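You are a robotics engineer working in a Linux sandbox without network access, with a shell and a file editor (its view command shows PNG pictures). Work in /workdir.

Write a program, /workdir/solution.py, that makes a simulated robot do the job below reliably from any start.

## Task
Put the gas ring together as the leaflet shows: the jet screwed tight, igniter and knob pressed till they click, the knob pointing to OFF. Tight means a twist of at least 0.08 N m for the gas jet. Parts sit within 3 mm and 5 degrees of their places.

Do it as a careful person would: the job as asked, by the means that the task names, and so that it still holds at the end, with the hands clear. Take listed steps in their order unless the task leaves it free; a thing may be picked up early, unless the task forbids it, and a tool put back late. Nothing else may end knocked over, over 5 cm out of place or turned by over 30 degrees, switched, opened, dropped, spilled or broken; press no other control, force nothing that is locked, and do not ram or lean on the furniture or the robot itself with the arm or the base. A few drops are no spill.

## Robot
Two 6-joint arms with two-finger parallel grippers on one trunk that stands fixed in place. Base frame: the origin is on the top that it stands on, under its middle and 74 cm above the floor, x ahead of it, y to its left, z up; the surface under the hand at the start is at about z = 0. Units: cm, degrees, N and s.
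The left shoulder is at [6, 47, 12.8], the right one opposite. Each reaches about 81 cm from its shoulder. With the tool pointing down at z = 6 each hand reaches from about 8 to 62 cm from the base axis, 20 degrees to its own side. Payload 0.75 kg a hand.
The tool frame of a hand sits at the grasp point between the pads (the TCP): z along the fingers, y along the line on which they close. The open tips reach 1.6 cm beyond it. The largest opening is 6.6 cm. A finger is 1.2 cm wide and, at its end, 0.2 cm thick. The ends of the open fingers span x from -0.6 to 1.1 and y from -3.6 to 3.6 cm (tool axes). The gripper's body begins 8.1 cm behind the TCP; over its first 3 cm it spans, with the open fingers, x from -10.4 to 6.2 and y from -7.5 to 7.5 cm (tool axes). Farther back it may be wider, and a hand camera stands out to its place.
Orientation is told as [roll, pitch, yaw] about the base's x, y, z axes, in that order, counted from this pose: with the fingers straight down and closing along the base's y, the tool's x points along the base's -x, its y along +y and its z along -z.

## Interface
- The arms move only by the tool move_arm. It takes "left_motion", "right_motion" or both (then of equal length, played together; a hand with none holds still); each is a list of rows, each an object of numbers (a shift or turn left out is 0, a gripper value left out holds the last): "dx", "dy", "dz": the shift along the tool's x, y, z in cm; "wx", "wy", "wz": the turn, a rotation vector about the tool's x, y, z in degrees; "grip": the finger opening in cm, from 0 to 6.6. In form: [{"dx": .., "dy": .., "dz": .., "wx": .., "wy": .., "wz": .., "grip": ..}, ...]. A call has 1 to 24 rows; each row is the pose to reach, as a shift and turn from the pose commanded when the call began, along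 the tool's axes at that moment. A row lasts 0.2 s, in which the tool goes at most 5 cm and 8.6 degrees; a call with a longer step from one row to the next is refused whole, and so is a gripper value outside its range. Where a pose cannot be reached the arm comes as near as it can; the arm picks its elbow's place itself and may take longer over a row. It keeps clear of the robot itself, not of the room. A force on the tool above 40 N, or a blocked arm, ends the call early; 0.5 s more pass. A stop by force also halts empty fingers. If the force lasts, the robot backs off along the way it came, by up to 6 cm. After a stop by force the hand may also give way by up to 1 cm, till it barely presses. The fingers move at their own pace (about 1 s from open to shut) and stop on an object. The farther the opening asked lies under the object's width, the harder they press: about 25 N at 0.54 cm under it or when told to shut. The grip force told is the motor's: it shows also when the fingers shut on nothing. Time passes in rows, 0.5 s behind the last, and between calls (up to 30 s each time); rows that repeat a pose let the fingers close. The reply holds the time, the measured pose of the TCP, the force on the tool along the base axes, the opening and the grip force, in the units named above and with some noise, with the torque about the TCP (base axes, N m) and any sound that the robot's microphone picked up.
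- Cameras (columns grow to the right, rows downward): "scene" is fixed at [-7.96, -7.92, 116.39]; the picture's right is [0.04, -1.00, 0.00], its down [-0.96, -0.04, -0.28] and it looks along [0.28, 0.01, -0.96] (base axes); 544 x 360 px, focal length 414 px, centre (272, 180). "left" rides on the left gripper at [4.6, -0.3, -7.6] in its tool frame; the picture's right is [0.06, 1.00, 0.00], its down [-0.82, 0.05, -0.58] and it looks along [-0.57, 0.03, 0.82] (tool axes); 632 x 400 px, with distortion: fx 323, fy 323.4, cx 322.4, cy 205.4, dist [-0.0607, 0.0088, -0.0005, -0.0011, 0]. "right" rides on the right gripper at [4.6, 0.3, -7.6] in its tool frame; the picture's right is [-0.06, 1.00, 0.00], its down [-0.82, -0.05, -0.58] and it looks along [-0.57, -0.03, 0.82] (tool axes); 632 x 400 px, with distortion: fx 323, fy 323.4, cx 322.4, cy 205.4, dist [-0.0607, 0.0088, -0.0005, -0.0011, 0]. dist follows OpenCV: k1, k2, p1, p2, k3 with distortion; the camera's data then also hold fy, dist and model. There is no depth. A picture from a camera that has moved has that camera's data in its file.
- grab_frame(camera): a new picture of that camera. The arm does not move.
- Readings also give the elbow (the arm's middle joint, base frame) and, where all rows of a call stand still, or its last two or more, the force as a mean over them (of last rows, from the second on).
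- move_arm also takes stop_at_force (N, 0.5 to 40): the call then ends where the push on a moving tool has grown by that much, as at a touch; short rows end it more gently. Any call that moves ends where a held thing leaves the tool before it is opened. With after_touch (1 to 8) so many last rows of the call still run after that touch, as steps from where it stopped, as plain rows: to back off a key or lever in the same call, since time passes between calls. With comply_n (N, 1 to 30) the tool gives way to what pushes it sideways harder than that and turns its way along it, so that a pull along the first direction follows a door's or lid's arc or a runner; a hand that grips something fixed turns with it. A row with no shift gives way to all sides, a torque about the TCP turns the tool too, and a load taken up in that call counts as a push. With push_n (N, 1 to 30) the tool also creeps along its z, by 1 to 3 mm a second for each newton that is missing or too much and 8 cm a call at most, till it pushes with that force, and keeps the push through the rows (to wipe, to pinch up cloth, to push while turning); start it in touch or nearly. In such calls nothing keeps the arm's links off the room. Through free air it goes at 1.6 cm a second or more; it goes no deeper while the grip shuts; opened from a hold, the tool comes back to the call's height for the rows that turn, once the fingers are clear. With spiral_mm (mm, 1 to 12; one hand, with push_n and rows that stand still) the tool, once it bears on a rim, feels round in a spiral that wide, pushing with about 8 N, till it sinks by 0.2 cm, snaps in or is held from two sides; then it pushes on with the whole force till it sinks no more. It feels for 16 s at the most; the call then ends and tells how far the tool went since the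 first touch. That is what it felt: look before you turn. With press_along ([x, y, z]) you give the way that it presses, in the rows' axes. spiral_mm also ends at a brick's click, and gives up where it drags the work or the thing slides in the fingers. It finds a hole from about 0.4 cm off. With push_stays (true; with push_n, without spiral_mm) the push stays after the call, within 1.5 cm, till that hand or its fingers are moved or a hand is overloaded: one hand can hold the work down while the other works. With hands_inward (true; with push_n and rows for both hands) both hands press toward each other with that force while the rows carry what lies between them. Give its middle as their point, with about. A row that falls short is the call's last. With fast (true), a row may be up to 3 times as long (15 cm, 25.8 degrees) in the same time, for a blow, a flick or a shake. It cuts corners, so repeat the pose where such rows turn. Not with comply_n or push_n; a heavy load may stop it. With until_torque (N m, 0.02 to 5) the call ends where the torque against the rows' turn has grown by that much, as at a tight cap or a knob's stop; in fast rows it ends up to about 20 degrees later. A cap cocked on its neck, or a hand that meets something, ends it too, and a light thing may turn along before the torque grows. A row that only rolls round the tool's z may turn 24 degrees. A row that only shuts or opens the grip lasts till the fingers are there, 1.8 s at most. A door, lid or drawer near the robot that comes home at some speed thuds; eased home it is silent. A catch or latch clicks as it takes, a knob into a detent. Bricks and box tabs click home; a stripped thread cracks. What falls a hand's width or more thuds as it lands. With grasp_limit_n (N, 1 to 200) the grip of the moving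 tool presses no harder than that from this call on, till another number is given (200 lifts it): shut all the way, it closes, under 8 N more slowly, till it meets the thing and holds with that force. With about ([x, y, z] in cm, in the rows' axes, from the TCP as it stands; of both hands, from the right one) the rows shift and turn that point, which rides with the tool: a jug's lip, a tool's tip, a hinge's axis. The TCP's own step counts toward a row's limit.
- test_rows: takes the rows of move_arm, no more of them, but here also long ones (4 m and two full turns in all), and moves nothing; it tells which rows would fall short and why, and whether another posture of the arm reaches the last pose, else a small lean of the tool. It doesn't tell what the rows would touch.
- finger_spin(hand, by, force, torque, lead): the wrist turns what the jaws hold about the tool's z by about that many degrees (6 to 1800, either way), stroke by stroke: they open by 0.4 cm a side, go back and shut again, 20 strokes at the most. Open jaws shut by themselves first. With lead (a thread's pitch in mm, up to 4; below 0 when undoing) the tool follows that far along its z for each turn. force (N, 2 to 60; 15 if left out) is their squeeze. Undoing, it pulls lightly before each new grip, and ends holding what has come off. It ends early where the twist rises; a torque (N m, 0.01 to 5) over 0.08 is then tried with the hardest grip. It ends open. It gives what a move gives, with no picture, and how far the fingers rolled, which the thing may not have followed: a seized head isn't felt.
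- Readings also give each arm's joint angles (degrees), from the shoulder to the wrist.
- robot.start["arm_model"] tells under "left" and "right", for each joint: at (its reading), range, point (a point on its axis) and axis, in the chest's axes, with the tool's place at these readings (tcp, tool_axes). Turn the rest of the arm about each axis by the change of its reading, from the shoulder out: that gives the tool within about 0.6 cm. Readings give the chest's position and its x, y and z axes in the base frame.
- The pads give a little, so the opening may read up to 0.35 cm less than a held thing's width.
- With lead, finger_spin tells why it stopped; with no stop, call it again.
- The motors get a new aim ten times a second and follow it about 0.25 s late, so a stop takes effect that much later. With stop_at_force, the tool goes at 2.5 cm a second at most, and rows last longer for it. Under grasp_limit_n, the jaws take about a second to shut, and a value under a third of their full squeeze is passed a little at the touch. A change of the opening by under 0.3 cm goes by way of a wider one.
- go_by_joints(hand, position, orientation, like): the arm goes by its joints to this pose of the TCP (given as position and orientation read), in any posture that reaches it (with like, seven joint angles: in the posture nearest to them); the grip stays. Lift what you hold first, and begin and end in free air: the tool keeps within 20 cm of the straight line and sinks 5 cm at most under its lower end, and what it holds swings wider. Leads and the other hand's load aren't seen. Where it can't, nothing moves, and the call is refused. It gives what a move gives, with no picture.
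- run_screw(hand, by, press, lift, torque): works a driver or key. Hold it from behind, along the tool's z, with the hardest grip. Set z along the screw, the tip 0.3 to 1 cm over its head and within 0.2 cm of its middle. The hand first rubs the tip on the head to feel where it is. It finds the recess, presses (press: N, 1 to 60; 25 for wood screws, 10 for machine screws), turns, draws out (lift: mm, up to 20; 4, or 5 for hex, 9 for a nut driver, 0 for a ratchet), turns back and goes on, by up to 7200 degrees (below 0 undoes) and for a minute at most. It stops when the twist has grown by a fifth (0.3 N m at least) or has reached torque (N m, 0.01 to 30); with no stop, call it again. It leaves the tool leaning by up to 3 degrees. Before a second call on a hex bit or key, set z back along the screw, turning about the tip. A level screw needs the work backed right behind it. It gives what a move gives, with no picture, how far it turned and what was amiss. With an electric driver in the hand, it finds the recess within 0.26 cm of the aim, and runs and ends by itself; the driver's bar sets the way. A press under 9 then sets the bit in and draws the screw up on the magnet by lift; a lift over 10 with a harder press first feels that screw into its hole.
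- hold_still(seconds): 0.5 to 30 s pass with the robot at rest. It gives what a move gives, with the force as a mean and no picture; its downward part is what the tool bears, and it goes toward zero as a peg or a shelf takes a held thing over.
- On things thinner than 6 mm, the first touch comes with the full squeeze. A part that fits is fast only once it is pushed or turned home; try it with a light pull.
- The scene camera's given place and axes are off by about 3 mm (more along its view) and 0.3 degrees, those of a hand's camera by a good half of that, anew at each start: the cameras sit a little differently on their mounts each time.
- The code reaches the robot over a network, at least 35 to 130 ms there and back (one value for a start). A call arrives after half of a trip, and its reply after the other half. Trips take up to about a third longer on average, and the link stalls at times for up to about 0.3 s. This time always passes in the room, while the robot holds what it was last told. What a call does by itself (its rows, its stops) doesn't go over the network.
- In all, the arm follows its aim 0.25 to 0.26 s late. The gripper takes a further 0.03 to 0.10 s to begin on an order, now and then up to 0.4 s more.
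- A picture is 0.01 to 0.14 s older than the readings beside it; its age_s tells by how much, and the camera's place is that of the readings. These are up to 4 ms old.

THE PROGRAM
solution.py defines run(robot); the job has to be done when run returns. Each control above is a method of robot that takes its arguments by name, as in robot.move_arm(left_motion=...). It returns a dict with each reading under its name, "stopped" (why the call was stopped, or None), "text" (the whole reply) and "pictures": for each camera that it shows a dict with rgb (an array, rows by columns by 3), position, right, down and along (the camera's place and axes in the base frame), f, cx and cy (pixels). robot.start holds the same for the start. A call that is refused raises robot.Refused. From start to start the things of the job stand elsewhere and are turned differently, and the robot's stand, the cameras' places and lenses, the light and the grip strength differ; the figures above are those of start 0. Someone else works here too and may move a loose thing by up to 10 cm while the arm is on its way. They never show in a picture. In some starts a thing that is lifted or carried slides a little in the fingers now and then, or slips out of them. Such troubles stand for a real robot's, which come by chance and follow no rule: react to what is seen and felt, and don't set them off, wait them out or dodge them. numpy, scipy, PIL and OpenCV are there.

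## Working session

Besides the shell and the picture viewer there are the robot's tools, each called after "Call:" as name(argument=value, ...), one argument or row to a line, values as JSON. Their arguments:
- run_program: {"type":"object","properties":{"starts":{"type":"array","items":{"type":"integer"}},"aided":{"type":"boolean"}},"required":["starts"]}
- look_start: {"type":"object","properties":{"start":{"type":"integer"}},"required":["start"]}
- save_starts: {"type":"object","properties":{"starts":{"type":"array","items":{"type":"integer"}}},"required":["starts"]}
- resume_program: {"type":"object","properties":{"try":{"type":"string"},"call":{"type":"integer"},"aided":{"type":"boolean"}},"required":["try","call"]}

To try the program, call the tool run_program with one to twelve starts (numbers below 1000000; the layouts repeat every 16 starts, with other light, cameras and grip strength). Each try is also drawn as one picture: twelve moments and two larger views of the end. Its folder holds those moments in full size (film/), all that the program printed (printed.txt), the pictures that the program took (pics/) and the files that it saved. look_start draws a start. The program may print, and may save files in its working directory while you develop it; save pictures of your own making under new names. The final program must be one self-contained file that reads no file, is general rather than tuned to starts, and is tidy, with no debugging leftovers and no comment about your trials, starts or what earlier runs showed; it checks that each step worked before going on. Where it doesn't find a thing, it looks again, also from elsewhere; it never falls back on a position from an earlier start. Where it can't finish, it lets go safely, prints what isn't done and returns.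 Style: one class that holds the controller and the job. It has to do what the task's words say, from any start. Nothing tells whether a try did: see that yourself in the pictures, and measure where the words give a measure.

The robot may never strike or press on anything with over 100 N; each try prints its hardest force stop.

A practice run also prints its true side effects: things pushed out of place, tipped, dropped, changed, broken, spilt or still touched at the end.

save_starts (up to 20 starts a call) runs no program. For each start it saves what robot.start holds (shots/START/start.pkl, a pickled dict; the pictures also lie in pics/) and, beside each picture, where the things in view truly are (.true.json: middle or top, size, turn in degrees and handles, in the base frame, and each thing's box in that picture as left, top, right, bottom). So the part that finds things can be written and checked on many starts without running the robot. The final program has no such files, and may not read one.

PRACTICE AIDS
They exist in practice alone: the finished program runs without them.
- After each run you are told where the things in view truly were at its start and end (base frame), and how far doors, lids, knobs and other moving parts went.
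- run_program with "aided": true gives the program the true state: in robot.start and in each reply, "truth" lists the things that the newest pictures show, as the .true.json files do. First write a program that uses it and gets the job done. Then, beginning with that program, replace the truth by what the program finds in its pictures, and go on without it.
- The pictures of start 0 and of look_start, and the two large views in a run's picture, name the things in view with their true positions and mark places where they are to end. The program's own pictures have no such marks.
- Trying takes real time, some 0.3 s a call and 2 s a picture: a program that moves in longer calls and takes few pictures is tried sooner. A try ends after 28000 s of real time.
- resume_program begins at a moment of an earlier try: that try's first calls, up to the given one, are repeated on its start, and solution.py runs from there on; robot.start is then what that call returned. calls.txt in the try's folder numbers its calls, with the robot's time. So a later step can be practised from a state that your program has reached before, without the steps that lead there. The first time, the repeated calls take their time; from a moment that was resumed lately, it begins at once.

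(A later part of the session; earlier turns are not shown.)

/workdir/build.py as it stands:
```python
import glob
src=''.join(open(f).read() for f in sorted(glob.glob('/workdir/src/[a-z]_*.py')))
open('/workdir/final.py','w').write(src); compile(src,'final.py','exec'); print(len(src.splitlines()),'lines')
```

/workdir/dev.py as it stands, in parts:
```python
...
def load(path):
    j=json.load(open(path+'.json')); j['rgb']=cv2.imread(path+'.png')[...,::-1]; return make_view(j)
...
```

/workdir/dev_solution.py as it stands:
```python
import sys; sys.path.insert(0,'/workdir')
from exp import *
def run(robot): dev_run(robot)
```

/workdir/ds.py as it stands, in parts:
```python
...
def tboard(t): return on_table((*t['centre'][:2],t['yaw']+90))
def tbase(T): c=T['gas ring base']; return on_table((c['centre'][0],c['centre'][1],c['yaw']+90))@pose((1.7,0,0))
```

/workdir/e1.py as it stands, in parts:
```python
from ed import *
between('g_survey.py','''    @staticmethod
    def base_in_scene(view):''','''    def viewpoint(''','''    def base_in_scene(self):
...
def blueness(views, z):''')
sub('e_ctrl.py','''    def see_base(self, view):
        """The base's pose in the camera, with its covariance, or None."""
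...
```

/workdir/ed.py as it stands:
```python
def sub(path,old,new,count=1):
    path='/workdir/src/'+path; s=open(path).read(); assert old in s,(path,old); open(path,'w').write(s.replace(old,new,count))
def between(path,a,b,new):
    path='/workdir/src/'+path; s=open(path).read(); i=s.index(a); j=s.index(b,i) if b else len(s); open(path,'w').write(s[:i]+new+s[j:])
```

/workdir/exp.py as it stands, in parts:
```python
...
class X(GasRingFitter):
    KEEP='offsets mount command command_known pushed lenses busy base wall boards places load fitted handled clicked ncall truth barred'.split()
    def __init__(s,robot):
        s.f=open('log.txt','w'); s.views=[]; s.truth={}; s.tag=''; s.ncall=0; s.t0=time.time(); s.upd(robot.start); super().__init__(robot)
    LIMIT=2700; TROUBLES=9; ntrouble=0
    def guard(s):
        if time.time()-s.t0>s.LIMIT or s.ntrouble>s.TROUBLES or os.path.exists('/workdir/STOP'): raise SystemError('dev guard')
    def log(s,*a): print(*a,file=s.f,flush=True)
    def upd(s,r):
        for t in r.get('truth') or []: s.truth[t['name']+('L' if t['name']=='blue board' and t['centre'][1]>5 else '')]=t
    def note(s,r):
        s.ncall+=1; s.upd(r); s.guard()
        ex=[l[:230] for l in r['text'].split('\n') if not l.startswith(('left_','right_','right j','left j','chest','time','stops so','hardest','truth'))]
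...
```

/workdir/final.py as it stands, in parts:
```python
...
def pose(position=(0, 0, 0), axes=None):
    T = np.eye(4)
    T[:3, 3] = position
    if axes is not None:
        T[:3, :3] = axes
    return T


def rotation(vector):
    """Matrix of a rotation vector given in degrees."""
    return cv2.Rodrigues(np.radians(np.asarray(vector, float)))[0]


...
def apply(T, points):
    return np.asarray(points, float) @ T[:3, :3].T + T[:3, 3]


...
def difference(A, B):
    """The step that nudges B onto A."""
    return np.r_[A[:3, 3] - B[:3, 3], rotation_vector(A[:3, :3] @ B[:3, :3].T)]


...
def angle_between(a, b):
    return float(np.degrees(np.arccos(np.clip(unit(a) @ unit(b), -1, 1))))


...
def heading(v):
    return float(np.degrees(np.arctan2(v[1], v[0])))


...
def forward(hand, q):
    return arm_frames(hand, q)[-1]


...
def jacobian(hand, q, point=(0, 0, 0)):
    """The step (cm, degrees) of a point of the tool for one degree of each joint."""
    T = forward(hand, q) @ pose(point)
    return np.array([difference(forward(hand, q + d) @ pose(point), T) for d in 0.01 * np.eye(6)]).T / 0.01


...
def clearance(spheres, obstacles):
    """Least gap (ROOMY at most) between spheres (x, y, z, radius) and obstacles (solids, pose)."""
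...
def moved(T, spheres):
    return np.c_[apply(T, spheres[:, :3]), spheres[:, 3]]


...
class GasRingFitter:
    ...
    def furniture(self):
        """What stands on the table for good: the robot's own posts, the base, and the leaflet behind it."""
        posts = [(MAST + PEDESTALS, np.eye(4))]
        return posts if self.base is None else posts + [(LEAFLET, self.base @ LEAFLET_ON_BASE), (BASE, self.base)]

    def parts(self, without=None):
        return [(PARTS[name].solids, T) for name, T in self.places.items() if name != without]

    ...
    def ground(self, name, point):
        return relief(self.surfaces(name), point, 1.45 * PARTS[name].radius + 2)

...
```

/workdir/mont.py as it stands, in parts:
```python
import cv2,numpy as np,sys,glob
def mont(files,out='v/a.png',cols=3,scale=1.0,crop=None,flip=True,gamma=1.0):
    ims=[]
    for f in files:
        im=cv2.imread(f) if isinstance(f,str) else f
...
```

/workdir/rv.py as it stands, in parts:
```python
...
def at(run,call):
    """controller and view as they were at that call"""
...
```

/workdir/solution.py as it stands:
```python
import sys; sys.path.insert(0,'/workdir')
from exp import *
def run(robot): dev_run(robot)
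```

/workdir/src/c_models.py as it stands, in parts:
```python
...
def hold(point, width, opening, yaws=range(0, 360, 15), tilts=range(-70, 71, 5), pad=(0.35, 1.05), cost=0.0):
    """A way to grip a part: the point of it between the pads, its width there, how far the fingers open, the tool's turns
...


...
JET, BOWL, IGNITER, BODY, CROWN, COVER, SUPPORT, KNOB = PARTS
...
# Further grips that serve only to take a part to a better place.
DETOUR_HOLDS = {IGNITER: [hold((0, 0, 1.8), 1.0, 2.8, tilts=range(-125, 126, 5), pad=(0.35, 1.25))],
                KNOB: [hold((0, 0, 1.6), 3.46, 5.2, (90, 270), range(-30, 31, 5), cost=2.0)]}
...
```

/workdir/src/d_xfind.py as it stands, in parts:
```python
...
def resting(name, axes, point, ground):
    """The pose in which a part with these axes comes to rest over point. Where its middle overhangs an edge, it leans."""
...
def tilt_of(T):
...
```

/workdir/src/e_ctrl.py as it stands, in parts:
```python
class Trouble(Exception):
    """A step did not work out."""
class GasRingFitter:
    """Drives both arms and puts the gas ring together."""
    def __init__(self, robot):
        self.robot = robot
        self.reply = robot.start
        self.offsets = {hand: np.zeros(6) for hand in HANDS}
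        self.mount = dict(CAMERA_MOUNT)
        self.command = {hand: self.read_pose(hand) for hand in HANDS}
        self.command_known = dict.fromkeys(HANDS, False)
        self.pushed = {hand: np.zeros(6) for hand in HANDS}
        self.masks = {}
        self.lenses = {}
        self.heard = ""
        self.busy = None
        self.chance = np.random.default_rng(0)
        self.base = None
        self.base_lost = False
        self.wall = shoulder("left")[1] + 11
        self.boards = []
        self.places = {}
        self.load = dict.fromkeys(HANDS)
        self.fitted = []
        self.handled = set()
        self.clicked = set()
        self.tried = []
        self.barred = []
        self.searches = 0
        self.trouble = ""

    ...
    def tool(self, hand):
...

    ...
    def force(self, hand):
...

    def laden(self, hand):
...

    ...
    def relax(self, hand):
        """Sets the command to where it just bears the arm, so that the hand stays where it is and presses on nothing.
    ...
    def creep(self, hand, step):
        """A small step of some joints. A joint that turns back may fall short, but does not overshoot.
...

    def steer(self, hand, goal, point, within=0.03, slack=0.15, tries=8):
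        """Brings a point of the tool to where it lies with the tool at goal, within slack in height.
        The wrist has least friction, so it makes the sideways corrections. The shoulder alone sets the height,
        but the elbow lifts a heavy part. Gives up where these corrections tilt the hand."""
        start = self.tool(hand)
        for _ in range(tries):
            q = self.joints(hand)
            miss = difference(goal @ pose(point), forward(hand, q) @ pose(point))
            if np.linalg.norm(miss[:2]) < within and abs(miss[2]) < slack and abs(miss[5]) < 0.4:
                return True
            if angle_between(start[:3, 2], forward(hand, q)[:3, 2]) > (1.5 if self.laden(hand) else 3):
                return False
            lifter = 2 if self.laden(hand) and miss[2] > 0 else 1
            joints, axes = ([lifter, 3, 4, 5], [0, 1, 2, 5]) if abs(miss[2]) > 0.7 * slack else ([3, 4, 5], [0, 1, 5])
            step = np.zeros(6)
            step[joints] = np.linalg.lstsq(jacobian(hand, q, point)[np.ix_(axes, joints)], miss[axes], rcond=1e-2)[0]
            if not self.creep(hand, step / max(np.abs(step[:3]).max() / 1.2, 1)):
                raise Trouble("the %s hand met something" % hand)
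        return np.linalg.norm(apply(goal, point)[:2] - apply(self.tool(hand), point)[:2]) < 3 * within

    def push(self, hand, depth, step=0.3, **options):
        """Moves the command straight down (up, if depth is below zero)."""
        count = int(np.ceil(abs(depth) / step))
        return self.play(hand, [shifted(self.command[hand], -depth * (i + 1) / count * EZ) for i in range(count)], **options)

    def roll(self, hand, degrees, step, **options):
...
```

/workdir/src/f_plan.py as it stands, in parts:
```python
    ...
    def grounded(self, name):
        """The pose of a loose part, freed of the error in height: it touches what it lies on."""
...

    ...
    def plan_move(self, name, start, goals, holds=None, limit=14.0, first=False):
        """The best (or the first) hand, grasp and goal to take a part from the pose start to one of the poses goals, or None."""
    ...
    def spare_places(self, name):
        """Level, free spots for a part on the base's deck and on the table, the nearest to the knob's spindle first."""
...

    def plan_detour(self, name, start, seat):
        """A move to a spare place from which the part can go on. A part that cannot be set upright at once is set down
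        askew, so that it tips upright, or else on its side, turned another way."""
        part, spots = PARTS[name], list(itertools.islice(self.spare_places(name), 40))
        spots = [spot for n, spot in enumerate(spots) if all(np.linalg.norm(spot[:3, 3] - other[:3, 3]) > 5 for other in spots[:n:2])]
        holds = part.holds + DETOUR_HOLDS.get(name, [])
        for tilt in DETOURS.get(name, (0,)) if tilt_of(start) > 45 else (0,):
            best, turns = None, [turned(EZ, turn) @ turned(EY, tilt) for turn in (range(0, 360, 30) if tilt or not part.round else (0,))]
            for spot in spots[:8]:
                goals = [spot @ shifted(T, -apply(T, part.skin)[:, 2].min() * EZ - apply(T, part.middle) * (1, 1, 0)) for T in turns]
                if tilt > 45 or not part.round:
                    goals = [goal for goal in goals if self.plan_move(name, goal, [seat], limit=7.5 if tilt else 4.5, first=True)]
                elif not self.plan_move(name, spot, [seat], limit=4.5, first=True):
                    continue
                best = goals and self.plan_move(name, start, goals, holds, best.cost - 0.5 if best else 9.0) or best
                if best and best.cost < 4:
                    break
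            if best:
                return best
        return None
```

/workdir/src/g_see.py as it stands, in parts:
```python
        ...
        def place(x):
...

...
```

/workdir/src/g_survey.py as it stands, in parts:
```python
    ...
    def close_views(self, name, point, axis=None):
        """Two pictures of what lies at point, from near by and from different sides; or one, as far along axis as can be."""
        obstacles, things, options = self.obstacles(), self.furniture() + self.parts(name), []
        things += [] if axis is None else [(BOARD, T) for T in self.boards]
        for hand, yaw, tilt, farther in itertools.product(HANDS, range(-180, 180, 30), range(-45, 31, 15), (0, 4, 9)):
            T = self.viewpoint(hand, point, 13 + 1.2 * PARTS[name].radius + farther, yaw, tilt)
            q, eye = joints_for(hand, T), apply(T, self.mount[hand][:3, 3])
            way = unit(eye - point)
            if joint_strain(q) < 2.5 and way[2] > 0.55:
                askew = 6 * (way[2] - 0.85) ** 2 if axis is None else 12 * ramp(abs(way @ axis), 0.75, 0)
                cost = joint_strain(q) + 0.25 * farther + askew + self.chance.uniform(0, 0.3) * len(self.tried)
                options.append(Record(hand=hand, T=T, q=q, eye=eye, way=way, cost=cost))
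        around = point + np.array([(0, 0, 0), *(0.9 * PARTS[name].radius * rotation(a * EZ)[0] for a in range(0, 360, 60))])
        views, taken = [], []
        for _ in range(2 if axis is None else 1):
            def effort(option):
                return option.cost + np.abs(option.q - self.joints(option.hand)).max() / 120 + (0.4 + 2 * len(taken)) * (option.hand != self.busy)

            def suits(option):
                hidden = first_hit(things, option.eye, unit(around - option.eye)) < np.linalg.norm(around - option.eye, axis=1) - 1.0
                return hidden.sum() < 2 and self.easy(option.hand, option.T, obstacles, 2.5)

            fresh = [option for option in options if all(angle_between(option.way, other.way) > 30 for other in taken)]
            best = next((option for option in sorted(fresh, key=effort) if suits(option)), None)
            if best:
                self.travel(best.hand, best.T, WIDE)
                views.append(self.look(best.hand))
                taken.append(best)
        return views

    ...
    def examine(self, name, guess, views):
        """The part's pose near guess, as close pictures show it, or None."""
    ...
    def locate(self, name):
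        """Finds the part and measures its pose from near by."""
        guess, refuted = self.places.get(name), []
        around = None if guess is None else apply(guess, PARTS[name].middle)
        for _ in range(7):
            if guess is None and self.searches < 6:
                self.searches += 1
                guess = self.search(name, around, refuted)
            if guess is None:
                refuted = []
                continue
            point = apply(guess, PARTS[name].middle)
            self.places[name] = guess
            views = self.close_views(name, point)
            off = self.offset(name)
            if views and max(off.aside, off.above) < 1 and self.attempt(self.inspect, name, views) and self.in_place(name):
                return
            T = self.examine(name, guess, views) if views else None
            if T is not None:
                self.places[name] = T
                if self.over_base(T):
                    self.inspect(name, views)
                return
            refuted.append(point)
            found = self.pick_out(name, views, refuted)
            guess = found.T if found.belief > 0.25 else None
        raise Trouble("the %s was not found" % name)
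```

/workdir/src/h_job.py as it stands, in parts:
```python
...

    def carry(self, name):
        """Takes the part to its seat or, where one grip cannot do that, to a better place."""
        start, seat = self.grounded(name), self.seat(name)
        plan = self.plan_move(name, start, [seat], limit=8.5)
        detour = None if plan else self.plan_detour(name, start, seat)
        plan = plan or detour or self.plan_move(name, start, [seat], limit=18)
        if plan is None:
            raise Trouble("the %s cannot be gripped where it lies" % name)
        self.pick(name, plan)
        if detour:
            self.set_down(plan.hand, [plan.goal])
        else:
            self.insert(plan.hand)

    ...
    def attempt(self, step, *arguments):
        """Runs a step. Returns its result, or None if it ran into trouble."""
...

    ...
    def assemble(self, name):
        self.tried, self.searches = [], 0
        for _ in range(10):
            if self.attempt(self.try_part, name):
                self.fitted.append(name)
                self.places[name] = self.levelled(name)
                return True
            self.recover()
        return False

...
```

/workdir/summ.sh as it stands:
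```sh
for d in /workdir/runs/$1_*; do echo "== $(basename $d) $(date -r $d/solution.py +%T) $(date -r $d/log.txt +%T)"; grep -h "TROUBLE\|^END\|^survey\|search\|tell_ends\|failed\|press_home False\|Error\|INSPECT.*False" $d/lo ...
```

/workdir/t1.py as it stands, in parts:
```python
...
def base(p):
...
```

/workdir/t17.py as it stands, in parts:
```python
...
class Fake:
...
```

```bash
cd /workdir && paste <(cut -c1-62 /tmp/old) <(awk '{print $(NF-2),$(NF-1),$NF}' /tmp/new) | cut -c1-110 | awk 'NR<=70'
```

```text
033   0 L0  246 [17.  -2.5  1.8] T1 q0.79 dz0.09	T1 q0.80 dz0.14
039  48 L0  222 [17.1 -2.5  1.8] T1 q0.73 dz0.08	T1 q0.73 dz0.08
048 224 L0  241 [17.1 -2.5  1.8] T0 q0.77 dz0.09	T0 q0.77 dz0.09
032  33 L1  209 [14.3 24.6  1.7] T0 q0.73 dz0.02	T0 q0.73 dz0.01
043 209 L1  211 [14.3 24.5  1.7] T0 q0.83 dz0.02	T0 q0.83 dz0.02
048 225 L1  258 [14.4 24.6  1.6] T0 q0.81 dz-0.05	T0 q0.81 dz-0.05
034  18 L2  201 [30.5 19.2  1.8] T0 q0.78 dz0.15	T0 q0.78 dz0.15
043 210 L2  198 [30.5 19.2  1.8] T0 q0.80 dz0.09	T0 q0.80 dz0.09
032  19 L3  270 [45.4 13.7  0.5] T88 q0.71 dz-0.08	T88 q0.71 dz-0.08
039  19 L3  229 [45.7 13.7  0.4] T92 q0.68 dz-0.17	T92 q0.68 dz-0.17
039  19 L3  255 [25.4  3.7  6.4] T90 q0.70 dz0.00	T90 q0.70 dz0.00
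039  51 L3  256 [45.4 13.7  0.6] T90 q0.81 dz0.08	T90 q0.81 dz0.08
043 211 L3  222 [45.4 13.8  0.5] T91 q0.76 dz-0.06	T91 q0.76 dz-0.06
043 211 L3  250 [24.6  3.7  6.4] T90 q0.60 dz0.00	T90 q0.60 dz0.00
048 227 L3  226 [45.4 13.7  0.5] T89 q0.65 dz-0.03	T89 q0.65 dz-0.03
048 227 L3  251 [48.4 13.   0.5] T90 q0.72 dz-0.04	T90 q0.73 dz-0.03
048 227 L3  279 NONE	T88 q0.64 dz0.00
039 132 L4  207 [15.4 12.3  1.7] T1 q0.68 dz0.01	T1 q0.68 dz0.01
043 212 L4  210 [15.4 12.2  1.7] T1 q0.77 dz-0.01	T1 q0.77 dz-0.01
033   5 L5  210 [17.2 21.1  1.7] T1 q0.74 dz-0.01	T1 q0.74 dz-0.02
039 149 L5  199 [17.2 21.1  1.6] T1 q0.73 dz-0.05	T1 q0.73 dz-0.05
043 213 L5  220 [17.1 21.1  1.7] T1 q0.73 dz0.00	T1 q0.73 dz0.00
034   6 L6  203 [33.9 10.5  1.7] T0 q0.75 dz0.03	T0 q0.75 dz0.03
039 102 L6  206 [33.8 10.6  1.7] T0 q0.80 dz0.01	T0 q0.80 dz0.01
043 214 L6  203 [34.  10.6  1.6] T0 q0.78 dz-0.03	T0 q0.79 dz-0.04
032   7 L7  227 [20.4 44.6  2.6] T1 q0.65 dz-0.06	T1 q0.64 dz-0.07
043 215 L7  205 [20.7 44.5  2.7] T1 q0.79 dz0.05	T0 q0.79 dz0.04
048 231 L7  212 [20.5 44.4  2.7] T1 q0.69 dz-0.03	T1 q0.69 dz-0.03
033   8 L8  251 [19.3 34.9  2.6] T0 q0.70 dz-0.11	T0 q0.70 dz-0.13
044 216 L8  220 [19.2 34.8  2.6] T1 q0.69 dz-0.09	T1 q0.69 dz-0.09
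048 232 L8  210 [19.3 34.9  2.6] T0 q0.73 dz-0.08	T0 q0.73 dz-0.07
034  25 L9  210 [21.8 38.4  1.7] T0 q0.71 dz-0.03	T1 q0.72 dz-0.03
039 153 L9  244 [21.9 38.4  1.7] T1 q0.77 dz-0.01	T1 q0.77 dz-0.02
044 217 L9  201 [21.9 38.4  1.6] T1 q0.76 dz-0.04	T1 q0.76 dz-0.03
033  10 L10 217 [22.6 24.9  2.6] T0 q0.69 dz-0.09	T0 q0.69 dz-0.09
044 218 L10 202 [22.8 24.7  2.5] T1 q0.65 dz-0.17	T1 q0.65 dz-0.15
034  11 L11 213 [29.6 43.7  1.8] T1 q0.79 dz0.10	T1 q0.79 dz0.12
039 139 L11 230 [29.8 43.7  2.1] T1 q0.81 dz0.40	T1 q0.81 dz0.40
044 219 L11 212 [29.6 43.7  2. ] T1 q0.75 dz0.28	T1 q0.75 dz0.28
033  12 L12 216 [15.6  2.5  1.6] T0 q0.76 dz-0.03	T0 q0.76 dz0.01
044 220 L12 228 [15.5  2.5  1.6] T1 q0.78 dz-0.10	T1 q0.79 dz-0.10
048 221 L13 204 [39.4 26.2  1.7] T1 q0.69 dz0.02	T1 q0.68 dz0.02
048 237 L13 217 [39.4 26.1  1.6] T0 q0.76 dz-0.03	T0 q0.76 dz-0.03
034  14 L14 198 [17.5  1.3  1.7] T1 q0.68 dz0.00	T0 q0.68 dz0.00
044 222 L14 267 [17.5  1.5  1.6] T4 q0.64 dz-0.07	T4 q0.64 dz-0.07
034  15 L15 200 [23.  54.6  0.4] T86 q0.71 dz-0.17	T86 q0.71 dz-0.17
044 223 L15 217 [23.1 54.5  0.1] T90 q0.75 dz-0.42	T90 q0.75 dz-0.40
048 239 L15 195 [23.2 54.7  0.3] T90 q0.69 dz-0.18	T90 q0.69 dz-0.18
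048 239 L15 222 [23.3 54.7  0.2] T88 q0.73 dz-0.37	T88 q0.73 dz-0.37
048 239 L15 241 [23.3 54.6  0.2] T88 q0.77 dz-0.35	T88 q0.77 dz-0.35
048 239 L15 259 [23.3 54.6  0.3] T87 q0.76 dz-0.27	T87 q0.76 dz-0.27
```

```bash
cd /workdir && python - <<'EOF'
from ed import *
between('e_ctrl.py','    def steer(','    def push(','''    def steer(self, hand, goal, point, within=0.03, slack=0.15, tries=8):
        """Brings a point of the tool to where it lies with the tool at goal, within slack in height.
        The wrist has least friction, so it makes the sideways corrections. The shoulder alone sets the height,
        but the elbow lifts a heavy part. Goes no lower than where it bears on something, and gives up where the hand tilts."""
        start, goal = self.tool(hand), goal @ pose(point)
        for remaining in range(tries, -1, -1):
            if self.force(hand)[2] > 7:
                self.relax(hand)
                goal[2, 3] = max(goal[2, 3], apply(self.tool(hand), point)[2])
            q = self.joints(hand)
            miss = difference(goal, forward(hand, q) @ pose(point))
            if np.linalg.norm(miss[:2]) < within and abs(miss[2]) < slack and abs(miss[5]) < 0.4:
                return True
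            if not remaining:
                return np.linalg.norm(miss[:2]) < 3 * within
            if angle_between(start[:3, 2], forward(hand, q)[:3, 2]) > (1.5 if self.laden(hand) else 3):
                return False
            lifter = 2 if self.laden(hand) and miss[2] > 0 else 1
            joints, axes = ([lifter, 3, 4, 5], [0, 1, 2, 5]) if abs(miss[2]) > 0.7 * slack else ([3, 4, 5], [0, 1, 5])
            step = np.zeros(6)
            step[joints] = np.linalg.lstsq(jacobian(hand, q, point)[np.ix_(axes, joints)], miss[axes], rcond=1e-2)[0]
            if not self.creep(hand, step / max(np.abs(step[:3]).max() / 1.2, 1)):
                raise Trouble("the %s hand met something" % hand)

''')
between('h_job.py','    def carry(','        if plan is None:\n            raise Trouble("the %s cannot be gripped','''    def carry(self, name):
        """Takes the part to its seat or, where one grip cannot do that, to a better place. With each go, more awkward grips will do."""
        start, seat, limit = self.grounded(name), self.seat(name), 8.5 + 1.5 * min(self.goes, 6)
        self.places[name] = (self.places[name] + start) / 2
        plan = self.plan_move(name, start, [seat], limit=8.5)
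        detour = None if plan else self.plan_detour(name, start, seat, limit + 0.5)
        plan = plan or detour or self.plan_move(name, start, [seat], limit=limit + 9.5)
''')
sub('f_plan.py','def plan_detour(self, name, start, seat):','def plan_detour(self, name, start, seat, limit):')
sub('f_plan.py','best.cost - 0.5 if best else 9.0)','best.cost - 0.5 if best else limit)')
sub('h_job.py','''        for _ in range(10):
            if self.attempt(self.try_part, name):''','''        for self.goes in range(14):
            if self.attempt(self.try_part, name):''')
sub('e_ctrl.py','''        self.searches = 0
''','''        self.goes = 0
        self.searches = 0
''')
sub('g_survey.py','self.chance.uniform(0, 0.3) * len(self.tried)','self.chance.uniform(0, 0.3) * min(self.goes, 5)')
sub('g_survey.py','''        guess, refuted = self.places.get(name), []
''','''        guess = last_known = self.places.get(name)
        refuted = []
''')
sub('g_survey.py','''        raise Trouble("the %s was not found" % name)''','''        if last_known is not None:
            self.places[name] = last_known
        raise Trouble("the %s was not found" % name)''')
EOF
cat > t77.py <<'EOF'
from rv import *
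s,v=at('048_start227',236); v0=at('048_start227',234)[1]; s.wall=s.base[1,3]+64.1
s.places[IGNITER]=s.examine(IGNITER,s.places[IGNITER],[v0,v]); s.tried=[('left',np.array([1.,0,0]))]
st=s.grounded(IGNITER); print(st[:3,3],st[:3,2])
t=time.time()
for lim in (9,10.5,14,18):
    p=s.plan_detour(IGNITER,st,s.seat(IGNITER),lim); print(lim,p and (p.hand,round(p.cost,1),p.tilt,p.goal[:3,3].round(1),p.goal[:3,2].round(1)),round(time.time()-t))
p=s.plan_move(IGNITER,st,[s.seat(IGNITER)],limit=25); print(p and (p.hand,p.cost,p.tilt))
for n,sp in enumerate(itertools.islice(s.spare_places(IGNITER),40)): print(sp[:3,3].round(0).astype(int).tolist(),end='')
EOF
python t77.py
```

```text
[48.69 14.59  0.49] [-0.19 -0.98  0.01]
9 None 18
10.5 None 37
14 None 56
18 None 75
None
[25, 4, 6][24, -6, 6][19, 0, 0][16, -2, 0][19, -8, 0][16, 5, 0][19, 8, 0][14, 2, 0][14, -5, 0][12, 2, 0][12, -5, 0][24, -15, 0][29, 12, 0][19, -15, 0][14, 10, 0][32, -15, 0][16, 12, 0][9, 2, 0][9, -5, 0][26, 15, 0][26, -18, 0][12, 10, 0][16, -18, 0][36, 12, 0][24, 18, 0][34, 15, 0][9, 10, 0][34, -18, 0][22, -20, 0][29, -20, 0][6, 8, 0][6, -10, 0][39, -15, 0][14, 18, 0][14, -20, 0][19, -22, 0][4, -10, 0][36, -20, 0][12, 18, 0][12, -20, 0]
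```

```bash
cd /workdir && python - <<'EOF'
from ed import *
sub('c_models.py','''DETOUR_HOLDS = {IGNITER: [hold((0, 0, 1.8), 1.0, 2.8, tilts=range(-125, 126, 5), pad=(0.35, 1.25))],''','''DETOUR_HOLDS = {IGNITER: [hold((0, 0, 1.8), 1.0, 2.8, tilts=range(-125, 126, 5), pad=(0.35, 1.25)),
                          hold((0, 0, 1.8), 1.0, 2.0, tilts=range(-120, 121, 10), pad=(0.35, 1.4), cost=2.0)],''')
EOF
python t77.py | head -4
```

```text
[48.69 14.59  0.49] [-0.19 -0.98  0.01]
9 ('left', np.float64(6.7), 90, array([24.7,  1.9,  6.5]), array([0., 1., 0.])) 18
10.5 ('left', np.float64(6.7), 90, array([24.7,  1.9,  6.5]), array([0., 1., 0.])) 36
14 ('left', np.float64(6.7), 90, array([24.7,  1.9,  6.5]), array([0., 1., 0.])) 54
```

```bash
cd /workdir && for f in runs/03[2-9]_*/log.txt runs/04[3-8]_*/log.txt; do grep -q "not where it was" $f && { echo $f; grep -B3 -A4 -m1 "not where it was" $f | grep "located" | cut -c1-80; }; done; cat ds.py | head -30; python - <<'EOF'
import pickle
L=pickle.load(open('/workdir/layouts.pkl','rb')); print(type(L),len(L)); x=L[3]; print(list(x.items())[:2] if isinstance(x,dict) else x[:2]); print(list(x))
EOF
```

```text
runs/032_start0/log.txt
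located gas jet #78 [23.49 40.15 0.86] err[0.32 -0.57 0.12] T86/89
located gas jet #87 [23.60 40.21 0.86] err[0.42 -0.52 0.13] T85/89
runs/033_start0/log.txt
located gas jet #80 [23.40 38.58 1.13] err[0.34 -0.52 0.13] T105/89
located gas jet #91 [23.43 38.93 1.06] err[0.40 -0.16 0.11] T100/89
runs/033_start8/log.txt
located control knob #460 [10.66 14.70 0.16] err[-0.22 0.29 0.12] T1/0 y-0
located control knob #476 [6.08 8.54 0.10] err[-0.19 0.25 0.05] T2/0 y-0
runs/039_start132/log.txt
located burner cover #315 [16.52 -34.70 -0.01] 
located burner cover #325 [13.98 -26.08 -0.03] 
runs/043_start210/log.txt
runs/044_start221/log.txt
located gas jet #74 [16.38 35.04 0.19] 
runs/048_start227/log.txt
located igniter #226 [45.76 15.30 0.46] 
located igniter #236 [48.69 14.59 0.39] 
located igniter #241 [48.72 14.68 0.40] 
from dev import *
from t17 import Fake
def datasets(pattern='runs/02[34]*/data.pkl',tags=('survey',)):
    for f in sorted(glob.glob(pattern)):
        d=pickle.load(open(f,'rb')); s=GasRingFitter(Fake(0)); s.base=d['base']; s.mount=d['mount']; s.offsets=d['offsets']
        V=[unpack(v) for v in d['views'] if v['tag'] in tags]
        for v in V:
            if not hasattr(v,'postures'): v.postures=v.qs
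            s.place_view(v); v.table=s.table_mask(v,s.furniture())
        yield f.split('/')[1],s,V,d['truth']
def visible(s,v,t,k,mask):
    c=np.array(t['centre']); r=PARTS[k].radius+.2
    P=np.array([c+r*np.array([np.cos(a),np.sin(a),0]) for a in np.arange(12)*np.pi/6]); d=c-v.T[:3,3]
    return (sample(mask,project(v,P))>.99).mean()*(np.linalg.norm(d)<46)*(d[2]<-.55*np.linalg.norm(d))
def tpose(k,t): return pose(t['centre'],rotation(EZ*(t['yaw']+90)))@pose((0,0,-PARTS[k].height/2))
def tboard(t): return on_table((*t['centre'][:2],t['yaw']+90))
def tbase(T): c=T['gas ring base']; return on_table((c['centre'][0],c['centre'][1],c['yaw']+90))@pose((1.7,0,0))
<class 'dict'> 16
[('gas ring base', {'name': 'gas ring base', 'centre': [35.0, -1.5, 3.8], 'size': [23.0, 27.6, 7.5], 'yaw': -92.0, 'tilt': 0, 'foot_top_z': [0.0, 7.5], 'box': [-7, -10, 330, 210]}), ('drip bowl', {'name': 'drip bowl', 'centre': [36.2, -46.3, 1.9], 'size': [15.2, 15.2, 1.7], 'yaw': -69.0, 'tilt': 0, 'foot_top_z': [1.0, 2.7]})]
['gas ring base', 'drip bowl', 'burner body', 'flame crown', 'burner cover', 'pan support', 'igniter', 'control knob', 'blue board', 'blue boardL', 'leaflet', 'gas jet']
```

```bash
cd /workdir && cat > t78.py <<'EOF'
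# planner coverage after a part was moved by 3..10 cm
from dev import *
from t17 import Fake
from ds import tpose,tbase,tboard
L=pickle.load(open('layouts.pkl','rb')); half=int(sys.argv[1]); rng=np.random.default_rng(half+int(sys.argv[3]) if len(sys.argv)>3 else half)
def world(n):
    t=L[n]; s=GasRingFitter(Fake(0)); s.base=tbase(t); s.boards=[tboard(t['blue board']),tboard(t['blue boardL'])]; s.wall=s.base[1,3]+63.7
    for k in PARTS:
        if k in t:
            tilt=t[k]['tilt']; tilt=0 if tilt<35 else tilt
            ax=rotation((t[k]['yaw']+90)*EZ)@rotation(tilt*EY)
            s.places[k]=resting(k,ax,np.array(t[k]['centre']),s.ground(k,np.array(t[k]['centre'])))
    return s
if __name__=='__main__':
  fails=[]; tot=0
  for rep in range(int(sys.argv[2])):
    for n in range(half,16,2):
        s=world(n)
        for k in PARTS:
            if k in s.places:
                T0=s.places[k]
                for _ in range(60):
                    p=apply(T0,PARTS[k].middle)+rng.uniform(3,10)*rotation(rng.uniform(0,360)*EZ)[0]
                    ax=rotation(rng.uniform(-40,40)*EZ)@(T0[:3,:3] if tilt_of(T0)>35 else rotation(heading(T0[:2,0])*EZ))
                    g=s.ground(k,p); T=resting(k,ax,p,g)
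                    if abs(tilt_of(T)-tilt_of(pose(axes=ax)))>2 or apply(T,PARTS[k].skin)[:,2].min()>1.2 or p[0]<5 or p[1]>s.wall-3-PARTS[k].radius or p[1]<s.base[1,3]-60: continue
                    if clearance(moved(T,PARTS[k].spheres),s.parts(k)+s.furniture())>0.4: break
                else: T=T0
                s.places[k]=T; t0=time.time(); seat=s.seat(k)
                plan=s.plan_move(k,T,[seat],limit=8.5,first=True); how='direct'
                if not plan: plan=s.plan_move(k,T,[seat],limit=22,first=True); how='awkward'
                if not plan: plan=s.plan_detour(k,T,seat,14); how='detour'
                tot+=1
                if not plan or how!='direct': print(n,k,T[:3,3].round(1),'T%.0f'%tilt_of(T),how if plan else 'NONE','%.1f'%plan.cost if plan else '','%.0fs'%(time.time()-t0),flush=True)
                if not plan: fails.append((n,k,T)); pickle.dump(fails,open(f'/tmp/fails{half}.pkl','wb'))
            s.places[k]=s.seat(k); s.fitted.append(k)
  print('total',tot,'fails',len(fails))
EOF
export OMP_NUM_THREADS=1; (timeout 560 python t78.py 0 3 > /tmp/a0 2>&1 &  timeout 560 python t78.py 1 3 > /tmp/a1 2>&1; wait); cat /tmp/a0 /tmp/a1 | grep -v " detour \| awkward " | sort -k2,3; cat /tmp/a0 /tmp/a1 | grep " detour \| awkward " | awk '{print $2,$3=="jet"?"":"",$(NF-3),$(NF-2)}' | sort | uniq -c
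```

```text
total 186 fails 1
total 189 fails 1
12 control knob [17.7 52.4  0. ] T0 NONE  4s
3 igniter [42.3 20.9  1.5] T90 NONE  24s
      3 control  T0 detour
      3 gas  T143 detour
      4 igniter  T90 detour
```

```bash
cd /workdir; python build.py && cp dev_solution.py solution.py && python -c "import exp" && sed -i 's/TROUBLES=9/TROUBLES=14/' exp.py
```

```text
2166 lines
```

Call:
run_program(
  starts=[227,239,243,255,240,241,246,252],
)

```text
start 227: the program ran to its end; ended at 744 s after 514 calls; force stops 0; side effects: none; picture: runs/049_start227/film.png
truly, at the start (base frame, cm): gas ring base middle [35.0, -1.5, 3.8], turned -92.0 degrees; drip bowl middle [36.2, -46.3, 1.9], turned -69.0 degrees; burner body middle [19.6, -31.7, 2.7], turned 152.0 degrees; flame crown middle [13.6, -11.1, 0.7], turned 133.0 degrees; burner cover middle [21.6, -46.4, 1.7], turned 101.0 degrees; pan support middle [37.1, 28.9, 3.4], turned -95.0 degrees; gas jet middle [29.0, 46.2, 0.9], turned -150.0 degrees; igniter middle [45.4, 13.6, 0.5], turned -12.0 degrees; control knob middle [20.9, 14.8, 1.2], turned -98.0 degrees; leaflet middle [60.5, -1.0, 13.3], turned -90.0 degrees; blue board middle [34.2, -34.8, 0.5], turned -82.0 degrees; blue board middle [32.7, 30.2, 1.0], turned -95.0 degrees
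truly, at the end (base frame, cm): gas ring base middle [34.9, -1.6, 3.8], turned -92.0 degrees; drip bowl middle [36.6, -1.7, 5.5], turned -92.0 degrees; burner body middle [36.6, -1.7, 6.3], turned 143.0 degrees; flame crown middle [36.6, -1.7, 8.1], turned 80.0 degrees; burner cover middle [36.6, -1.8, 8.8], turned 5.0 degrees; pan support middle [36.7, -1.7, 8.4], turned -92.0 degrees; igniter middle [32.9, -1.6, 6.4], turned 34.0 degrees; control knob middle [24.1, -1.2, 7.4], turned -91.0 degrees; blue board middle [34.2, -34.8, 0.5], turned -82.0 degrees; blue board middle [32.7, 30.2, 1.0], turned -95.0 degrees
The gas ring is put together.

start 239: the program ran to its end; ended at 602 s after 418 calls; force stops 0; side effects: none; picture: runs/049_start239/film.png
truly, at the start (base frame, cm): gas ring base middle [33.8, 8.3, 3.8], turned -91.0 degrees; drip bowl middle [51.5, -28.3, 1.9], turned -38.0 degrees; burner body middle [17.8, -17.0, 1.7], turned -7.0 degrees; flame crown middle [29.8, -10.8, 1.7], turned 118.0 degrees; burner cover middle [24.6, -36.2, 1.7], turned -127.0 degrees; pan support middle [38.5, 36.2, 3.4], turned -99.0 degrees; igniter middle [22.9, 54.4, 0.5], turned 171.0 degrees; control knob middle [15.7, 27.2, 1.2], turned 167.0 degrees; blue board middle [36.6, -22.3, 0.5], turned -81.0 degrees; leaflet middle [61.2, 9.7, 13.3], turned -88.0 degrees; blue board middle [34.2, 37.9, 1.0], turned -99.0 degrees
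truly, at the end (base frame, cm): gas ring base middle [33.8, 8.4, 3.8], turned -90.0 degrees; drip bowl middle [35.5, 8.4, 5.5], turned -92.0 degrees; burner cover middle [35.5, 8.4, 8.8], turned 83.0 degrees; pan support middle [35.5, 8.4, 8.4], turned -90.0 degrees; igniter middle [31.8, 8.4, 6.4], turned 56.0 degrees; control knob middle [23.0, 8.5, 7.4], turned -90.0 degrees; blue board middle [34.2, 37.9, 1.0], turned -99.0 degrees; blue board middle [36.6, -22.3, 0.5], turned -81.0 degrees; leaflet middle [61.2, 9.7, 13.3], turned -88.0 degrees
The gas ring is put together.

start 243: the program ran to its end; ended at 763 s after 534 calls; force stops 0; side effects: none; picture: runs/049_start243/film.png
truly, at the start (base frame, cm): gas ring base middle [35.0, -1.5, 3.8], turned -92.0 degrees; drip bowl middle [36.2, -46.3, 1.9], turned -69.0 degrees; burner body middle [19.6, -31.7, 2.7], turned 152.0 degrees; flame crown middle [13.6, -11.1, 0.7], turned 133.0 degrees; burner cover middle [21.6, -46.4, 1.7], turned 101.0 degrees; pan support middle [37.1, 28.9, 3.4], turned -95.0 degrees; igniter middle [45.4, 13.6, 0.5], turned -12.0 degrees; control knob middle [20.9, 14.8, 1.2], turned -98.0 degrees; blue board middle [34.2, -34.8, 0.5], turned -82.0 degrees; leaflet middle [60.5, -1.0, 13.3], turned -90.0 degrees; blue board middle [32.7, 30.2, 1.0], turned -95.0 degrees
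truly, at the end (base frame, cm): gas ring base middle [34.9, -1.6, 3.8], turned -92.0 degrees; drip bowl middle [36.6, -1.7, 5.5], turned -93.0 degrees; burner body middle [36.6, -1.7, 6.3], turned 147.0 degrees; flame crown middle [36.6, -1.7, 8.1], turned 144.0 degrees; burner cover middle [36.6, -1.7, 8.8], turned 5.0 degrees; pan support middle [36.6, -1.6, 8.4], turned -92.0 degrees; igniter middle [33.0, -1.6, 6.4], turned 12.0 degrees; control knob middle [24.2, -1.2, 7.4], turned -92.0 degrees; blue board middle [34.2, -34.8, 0.5], turned -82.0 degrees; blue board middle [32.7, 30.2, 1.0], turned -95.0 degrees
The gas ring is put together.

start 255: the program ran to its end; ended at 675 s after 483 calls; force stops 0; side effects: none; picture: runs/049_start255/film.png
truly, at the start (base frame, cm): gas ring base middle [33.8, 8.3, 3.8], turned -91.0 degrees; drip bowl middle [51.5, -28.3, 1.9], turned -38.0 degrees; burner body middle [17.8, -17.0, 1.7], turned -7.0 degrees; flame crown middle [29.8, -10.8, 1.7], turned 118.0 degrees; burner cover middle [24.6, -36.2, 1.7], turned -127.0 degrees; pan support middle [38.5, 36.2, 3.4], turned -99.0 degrees; igniter middle [22.9, 54.4, 0.5], turned 171.0 degrees; control knob middle [15.7, 27.2, 1.2], turned 167.0 degrees; blue board middle [36.6, -22.3, 0.5], turned -81.0 degrees; blue board middle [34.2, 37.9, 1.0], turned -99.0 degrees; leaflet middle [61.2, 9.7, 13.3], turned -88.0 degrees
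truly, at the end (base frame, cm): gas ring base middle [33.8, 8.3, 3.8], turned -91.0 degrees; drip bowl middle [35.6, 8.4, 5.5], turned -91.0 degrees; burner body middle [35.6, 8.3, 6.3], turned 145.0 degrees; flame crown middle [35.6, 8.3, 8.1], turned 146.0 degrees; burner cover middle [35.6, 8.3, 8.8], turned 125.0 degrees; pan support middle [35.5, 8.2, 8.4], turned 179.0 degrees; igniter middle [31.8, 8.3, 6.4], turned 56.0 degrees; control knob middle [23.0, 8.4, 7.4], turned -91.0 degrees; blue board middle [34.2, 37.9, 1.0], turned -99.0 degrees; blue board middle [36.6, -22.3, 0.5], turned -81.0 degrees; leaflet middle [61.2, 9.7, 13.3], turned -88.0 degrees
The gas ring is put together.

start 240: the program ran to its end; ended at 682 s after 473 calls; force stops 0; side effects: none; picture: runs/049_start240/film.png
truly, at the start (base frame, cm): gas ring base middle [35.0, -6.0, 3.8], turned -90.0 degrees; drip bowl middle [45.4, -42.7, 1.9], turned -170.0 degrees; burner body middle [17.5, -25.4, 1.7], turned -56.0 degrees; flame crown middle [22.4, -43.5, 1.7], turned -23.0 degrees; burner cover middle [25.0, -54.6, 0.9], turned -160.0 degrees; pan support middle [41.1, 32.6, 2.9], turned 155.0 degrees; gas jet middle [23.1, 39.9, 0.8], turned 174.0 degrees; control knob middle [15.4, 32.8, 1.2], turned 121.0 degrees; blue board middle [34.4, 25.1, 1.0], turned -95.0 degrees; blue board middle [33.6, -38.7, 0.5], turned -84.0 degrees; leaflet middle [61.6, -3.4, 13.3], turned -92.0 degrees
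truly, at the end (base frame, cm): gas ring base middle [35.0, -6.0, 3.8], turned -90.0 degrees; drip bowl middle [36.7, -6.0, 5.5], turned -87.0 degrees; burner cover middle [36.8, -5.9, 8.8], turned -55.0 degrees; pan support middle [36.8, -5.9, 8.4], turned 0.0 degrees; control knob middle [24.2, -6.0, 7.4], turned -90.0 degrees; blue board middle [33.6, -38.7, 0.5], turned -84.0 degrees; blue board middle [34.4, 25.1, 1.0], turned -95.0 degrees
The gas ring is put together.

start 241: the program ran to its end; ended at 661 s after 468 calls; force stops 0; side effects: none; picture: runs/049_start241/film.png
truly, at the start (base frame, cm): gas ring base middle [30.0, -6.0, 3.8], turned -90.0 degrees; drip bowl middle [38.6, -44.0, 1.9], turned -91.0 degrees; burner body middle [13.1, -23.7, 2.7], turned 81.0 degrees; flame crown middle [30.2, -57.3, 0.7], turned 99.0 degrees; burner cover middle [9.8, -12.6, 0.7], turned -115.0 degrees; pan support middle [35.8, 24.3, 3.4], turned -103.0 degrees; gas jet middle [15.5, 16.0, 0.9], turned -64.0 degrees; control knob middle [18.3, 40.8, 1.8], turned 49.0 degrees; blue board middle [31.7, 26.2, 1.0], turned -103.0 degrees; leaflet middle [56.8, -3.6, 13.3], turned -89.0 degrees; blue board middle [28.4, -33.5, 0.5], turned -84.0 degrees
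truly, at the end (base frame, cm): gas ring base middle [30.0, -6.0, 3.8], turned -90.0 degrees; drip bowl middle [31.7, -6.2, 5.5], turned -88.0 degrees; burner body middle [31.6, -6.1, 6.3], turned 45.0 degrees; flame crown middle [31.6, -6.1, 8.1], turned 142.0 degrees; burner cover middle [31.6, -6.1, 8.8], turned -115.0 degrees; pan support middle [31.8, -6.1, 8.4], turned -90.0 degrees; igniter middle [28.0, -6.0, 6.4], turned -45.0 degrees; control knob middle [19.2, -6.0, 7.4], turned -89.0 degrees; blue board middle [28.4, -33.5, 0.5], turned -84.0 degrees; blue board middle [31.7, 26.2, 1.0], turned -103.0 degrees
The gas ring is put together.

start 246: the program ran to its end; ended at 604 s after 427 calls; force stops 0; side effects: none; picture: runs/049_start246/film.png
truly, at the start (base frame, cm): gas ring base middle [34.3, -6.2, 3.8], turned -88.0 degrees; drip bowl middle [47.9, -41.5, 1.9], turned -37.0 degrees; burner body middle [31.8, -29.6, 2.7], turned 101.0 degrees; flame crown middle [20.2, -41.6, 1.5], turned -74.0 degrees; burner cover middle [19.2, -34.0, 1.7], turned -26.0 degrees; pan support middle [39.9, 29.0, 3.4], turned -25.0 degrees; gas jet middle [16.4, 4.3, 0.9], turned 135.0 degrees; igniter middle [33.5, 10.8, 1.7], turned 58.0 degrees; control knob middle [14.4, 27.5, 1.2], turned -27.0 degrees; blue board middle [33.5, 25.7, 1.0], turned -103.0 degrees; blue board middle [35.7, -39.8, 0.5], turned -77.0 degrees; leaflet middle [61.3, -5.7, 13.3], turned -88.0 degrees
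truly, at the end (base frame, cm): gas ring base middle [34.3, -6.2, 3.8], turned -88.0 degrees; drip bowl middle [35.9, -6.2, 5.5], turned -88.0 degrees; flame crown middle [36.0, -6.2, 8.1], turned 48.0 degrees; burner cover middle [36.0, -6.3, 8.8], turned 10.0 degrees; pan support middle [36.0, -6.2, 8.4], turned 2.0 degrees; control knob middle [23.5, -6.5, 7.4], turned -88.0 degrees; blue board middle [35.7, -39.8, 0.5], turned -77.0 degrees; blue board middle [33.5, 25.7, 1.0], turned -103.0 degrees
The gas ring is put together.

start 252: the program ran to its end; ended at 675 s after 490 calls; force stops 0; side effects: none; picture: runs/049_start252/film.png
truly, at the start (base frame, cm): gas ring base middle [35.0, -1.0, 3.8], turned -90.0 degrees; drip bowl middle [39.6, -23.1, 1.9], turned -172.0 degrees; burner body middle [17.8, -29.0, 1.7], turned 60.0 degrees; flame crown middle [13.8, -14.2, 0.7], turned 19.0 degrees; burner cover middle [17.8, -38.3, 0.7], turned 21.0 degrees; pan support middle [36.0, 27.5, 3.4], turned 177.0 degrees; gas jet middle [17.8, 14.0, 0.9], turned -107.0 degrees; control knob middle [25.0, 47.9, 1.2], turned -119.0 degrees; blue board middle [36.5, -29.6, 0.5], turned -81.0 degrees; blue board middle [33.8, 31.1, 1.0], turned -94.0 degrees; leaflet middle [61.5, -0.6, 13.3], turned -91.0 degrees
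truly, at the end (base frame, cm): gas ring base middle [35.0, -1.1, 3.8], turned -90.0 degrees; drip bowl middle [36.8, -1.1, 5.5], turned -91.0 degrees; burner body middle [36.7, -1.1, 6.3], turned 60.0 degrees; flame crown middle [36.7, -1.0, 8.1], turned -28.0 degrees; burner cover middle [36.7, -1.0, 8.8], turned -117.0 degrees; pan support middle [36.6, -1.2, 8.4], turned 90.0 degrees; igniter middle [33.0, -1.1, 6.4], turned -32.0 degrees; control knob middle [24.2, -1.1, 7.4], turned -90.0 degrees; blue board middle [33.8, 31.1, 1.0], turned -94.0 degrees; blue board middle [36.5, -29.6, 0.5], turned -81.0 degrees
The gas ring is put together.
```

```bash
cd /workdir && cp final.py final_049.py; bash summ.sh 049 | cut -c1-150; grep -h "^INSPECT drip" runs/049_start24[01]/log.txt | cut -c1-100
```

```text
== 049_start227 04:09:21 04:31:10
survey: wall-base 64.1 boards 2 missing []
  tell_ends [-0.89 -0.46 0.03] [-0.89 -0.46 0.01] #101
INSPECT gas jet #101 q0.62 SEEN [-12.30 4.68 0.43] y-150.2 t88.4  False
INSPECT drip bowl #224 q0.53 SEEN [-0.06 0.06 -0.05] y5.2 t0.7  False
INSPECT drip bowl #228 q0.72 SEEN [0.00 0.11 -0.05] y5.9 t0.2  False
INSPECT drip bowl #228 q0.71 SEEN [0.00 0.11 -0.05] y5.9 t0.2  False
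INSPECT drip bowl #232 q0.77 SEEN [0.01 0.12 -0.08] y6.9 t0.4  False
INSPECT drip bowl #232 q0.76 SEEN [0.01 0.12 -0.08] y6.8 t0.4  False
INSPECT igniter #308 q0.62 SEEN [-8.53 4.53 0.10] y-153.2 t91.1  False
END t=744 real=1307 calls 514 cpu=124 mem=306 8
73:t=131 191:t=348 277:t=446 331:t=527 375:t=578 404:t=612 439:t=657 470:t=692 
288F 288F 288F 254T 1T 1T 15F 15F g33
== 049_start239 04:09:22 04:27:18
survey: wall-base 64.1 boards 2 missing []
INSPECT drip bowl #195 q0.51 SEEN [0.03 0.32 -0.09] y1.5 t0.9  False
END t=602 real=1074 calls 418 cpu=89 mem=276 8
65:t=124 154:t=270 200:t=327 236:t=386 280:t=439 313:t=481 348:t=519 376:t=551 
288F 288F 288F 258T 3T 2T 14F 15F g33
== 049_start240 04:09:41 04:29:28
survey: wall-base 63.7 boards 2 missing []
  tell_ends [0.11 0.99 0.05] [0.13 0.99 0.02] #72
!! TROUBLE in try_part #85 the gas jet slipped out of the fingers
  examine failed gas jet #90 2 [23.57 39.94 0.00] 
  tell_ends [0.15 -0.99 0.02] [0.16 -0.99 0.03] #97
!! TROUBLE in try_part #320 the flame crown slipped out of the fingers
!! TROUBLE in try_part #394 the pan support slipped out of the fingers
END t=682 real=1186 calls 473 cpu=107 mem=274 8
66:t=121 185:t=318 229:t=365 269:t=403 306:t=446 348:t=503 377:t=538 429:t=615 
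288F 288F 288F 218T 6T 9T 15F 15F g24
== 049_start241 04:09:22 04:29:41
survey: wall-base 64.1 boards 2 missing []
END t=661 real=1217 calls 468 cpu=109 mem=291 8
71:t=121 181:t=306 218:t=346 254:t=400 293:t=448 324:t=484 362:t=521 398:t=558 
288F 288F 288F 274T 2T 1T 15F 15F g25
== 049_start243 04:09:44 04:30:55
survey: wall-base 64.1 boards 2 missing []
  tell_ends [-0.88 -0.47 0.01] [-0.89 -0.45 0.03] #97
INSPECT gas jet #97 q0.66 SEEN [-12.43 4.44 0.47] y-150.2 t88.7  False
!! TROUBLE in try_part #133 the right hand met something on its way down
!! TROUBLE in try_part #146 the right hand met something on its way down
INSPECT igniter #290 q0.63 SEEN [-8.24 4.72 0.13] y-152.0 t90.7  False
  examine failed control knob #476 2 [20.91 14.95 0.27] 
  search control knob #476-488 [20.71 14.91 0.02] 
END t=763 real=1269 calls 534 cpu=126 mem=289 8
64:t=114 216:t=366 258:t=414 318:t=503 351:t=543 395:t=588 433:t=633 472:t=682 
288F 288F 288F 242T 1T 1T 15F 15F g34
== 049_start246 04:09:42 04:27:27
survey: wall-base 63.8 boards 2 missing []
END t=604 real=1063 calls 427 cpu=90 mem=274 8
70:t=129 160:t=281 200:t=326 240:t=376 276:t=419 315:t=464 351:t=502 387:t=543 
288F 288F 288F 245T 1T 1T 15F 15F g33
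== 049_start252 04:09:22 04:30:03
survey: wall-base 63.6 boards 2 missing []
  press_home False #448 F[0.40 -0.50 13.30] w1.28
END t=675 real=1238 calls 490 cpu=90 mem=276 8
76:t=143 171:t=308 214:t=356 252:t=397 297:t=451 334:t=492 367:t=533 399:t=571 
288F 288F 288F 220T 3T 3T 15F 15F g30
== 049_start255 04:09:44 04:29:12
survey: wall-base 63.9 boards 2 missing []
INSPECT drip bowl #195 q0.55 SEEN [0.16 0.24 -0.06] y0.6 t0.5  False
!! TROUBLE in try_part #331 the burner cover slipped out of the fingers
  examine failed burner cover #336 2 [20.54 -36.61 0.00] 
  examine failed burner cover #340 2 [17.82 -36.00 0.04] 
  search burner cover #340-348 [17.69 -35.64 0.13] 
END t=675 real=1166 calls 483 cpu=95 mem=269 8
62:t=119 156:t=275 200:t=336 235:t=379 274:t=429 315:t=479 388:t=562 436:t=615 
288F 288F 288F 230T 2T 1T 15F 15F g32
INSPECT drip bowl #225 q0.58 SEEN [0.04 -0.06 -0.02] y1.9 t1.0  True
INSPECT drip bowl #229 q0.77 SEEN [-0.02 -0.01 -0.05] y2.9 t0.1  True
INSPECT drip bowl #214 q0.68 SEEN [0.18 -0.05 -0.01] y1.7 t1.0  True
INSPECT drip bowl #218 q0.75 SEEN [0.14 -0.03 -0.04] y2.8 t0.2  True
```

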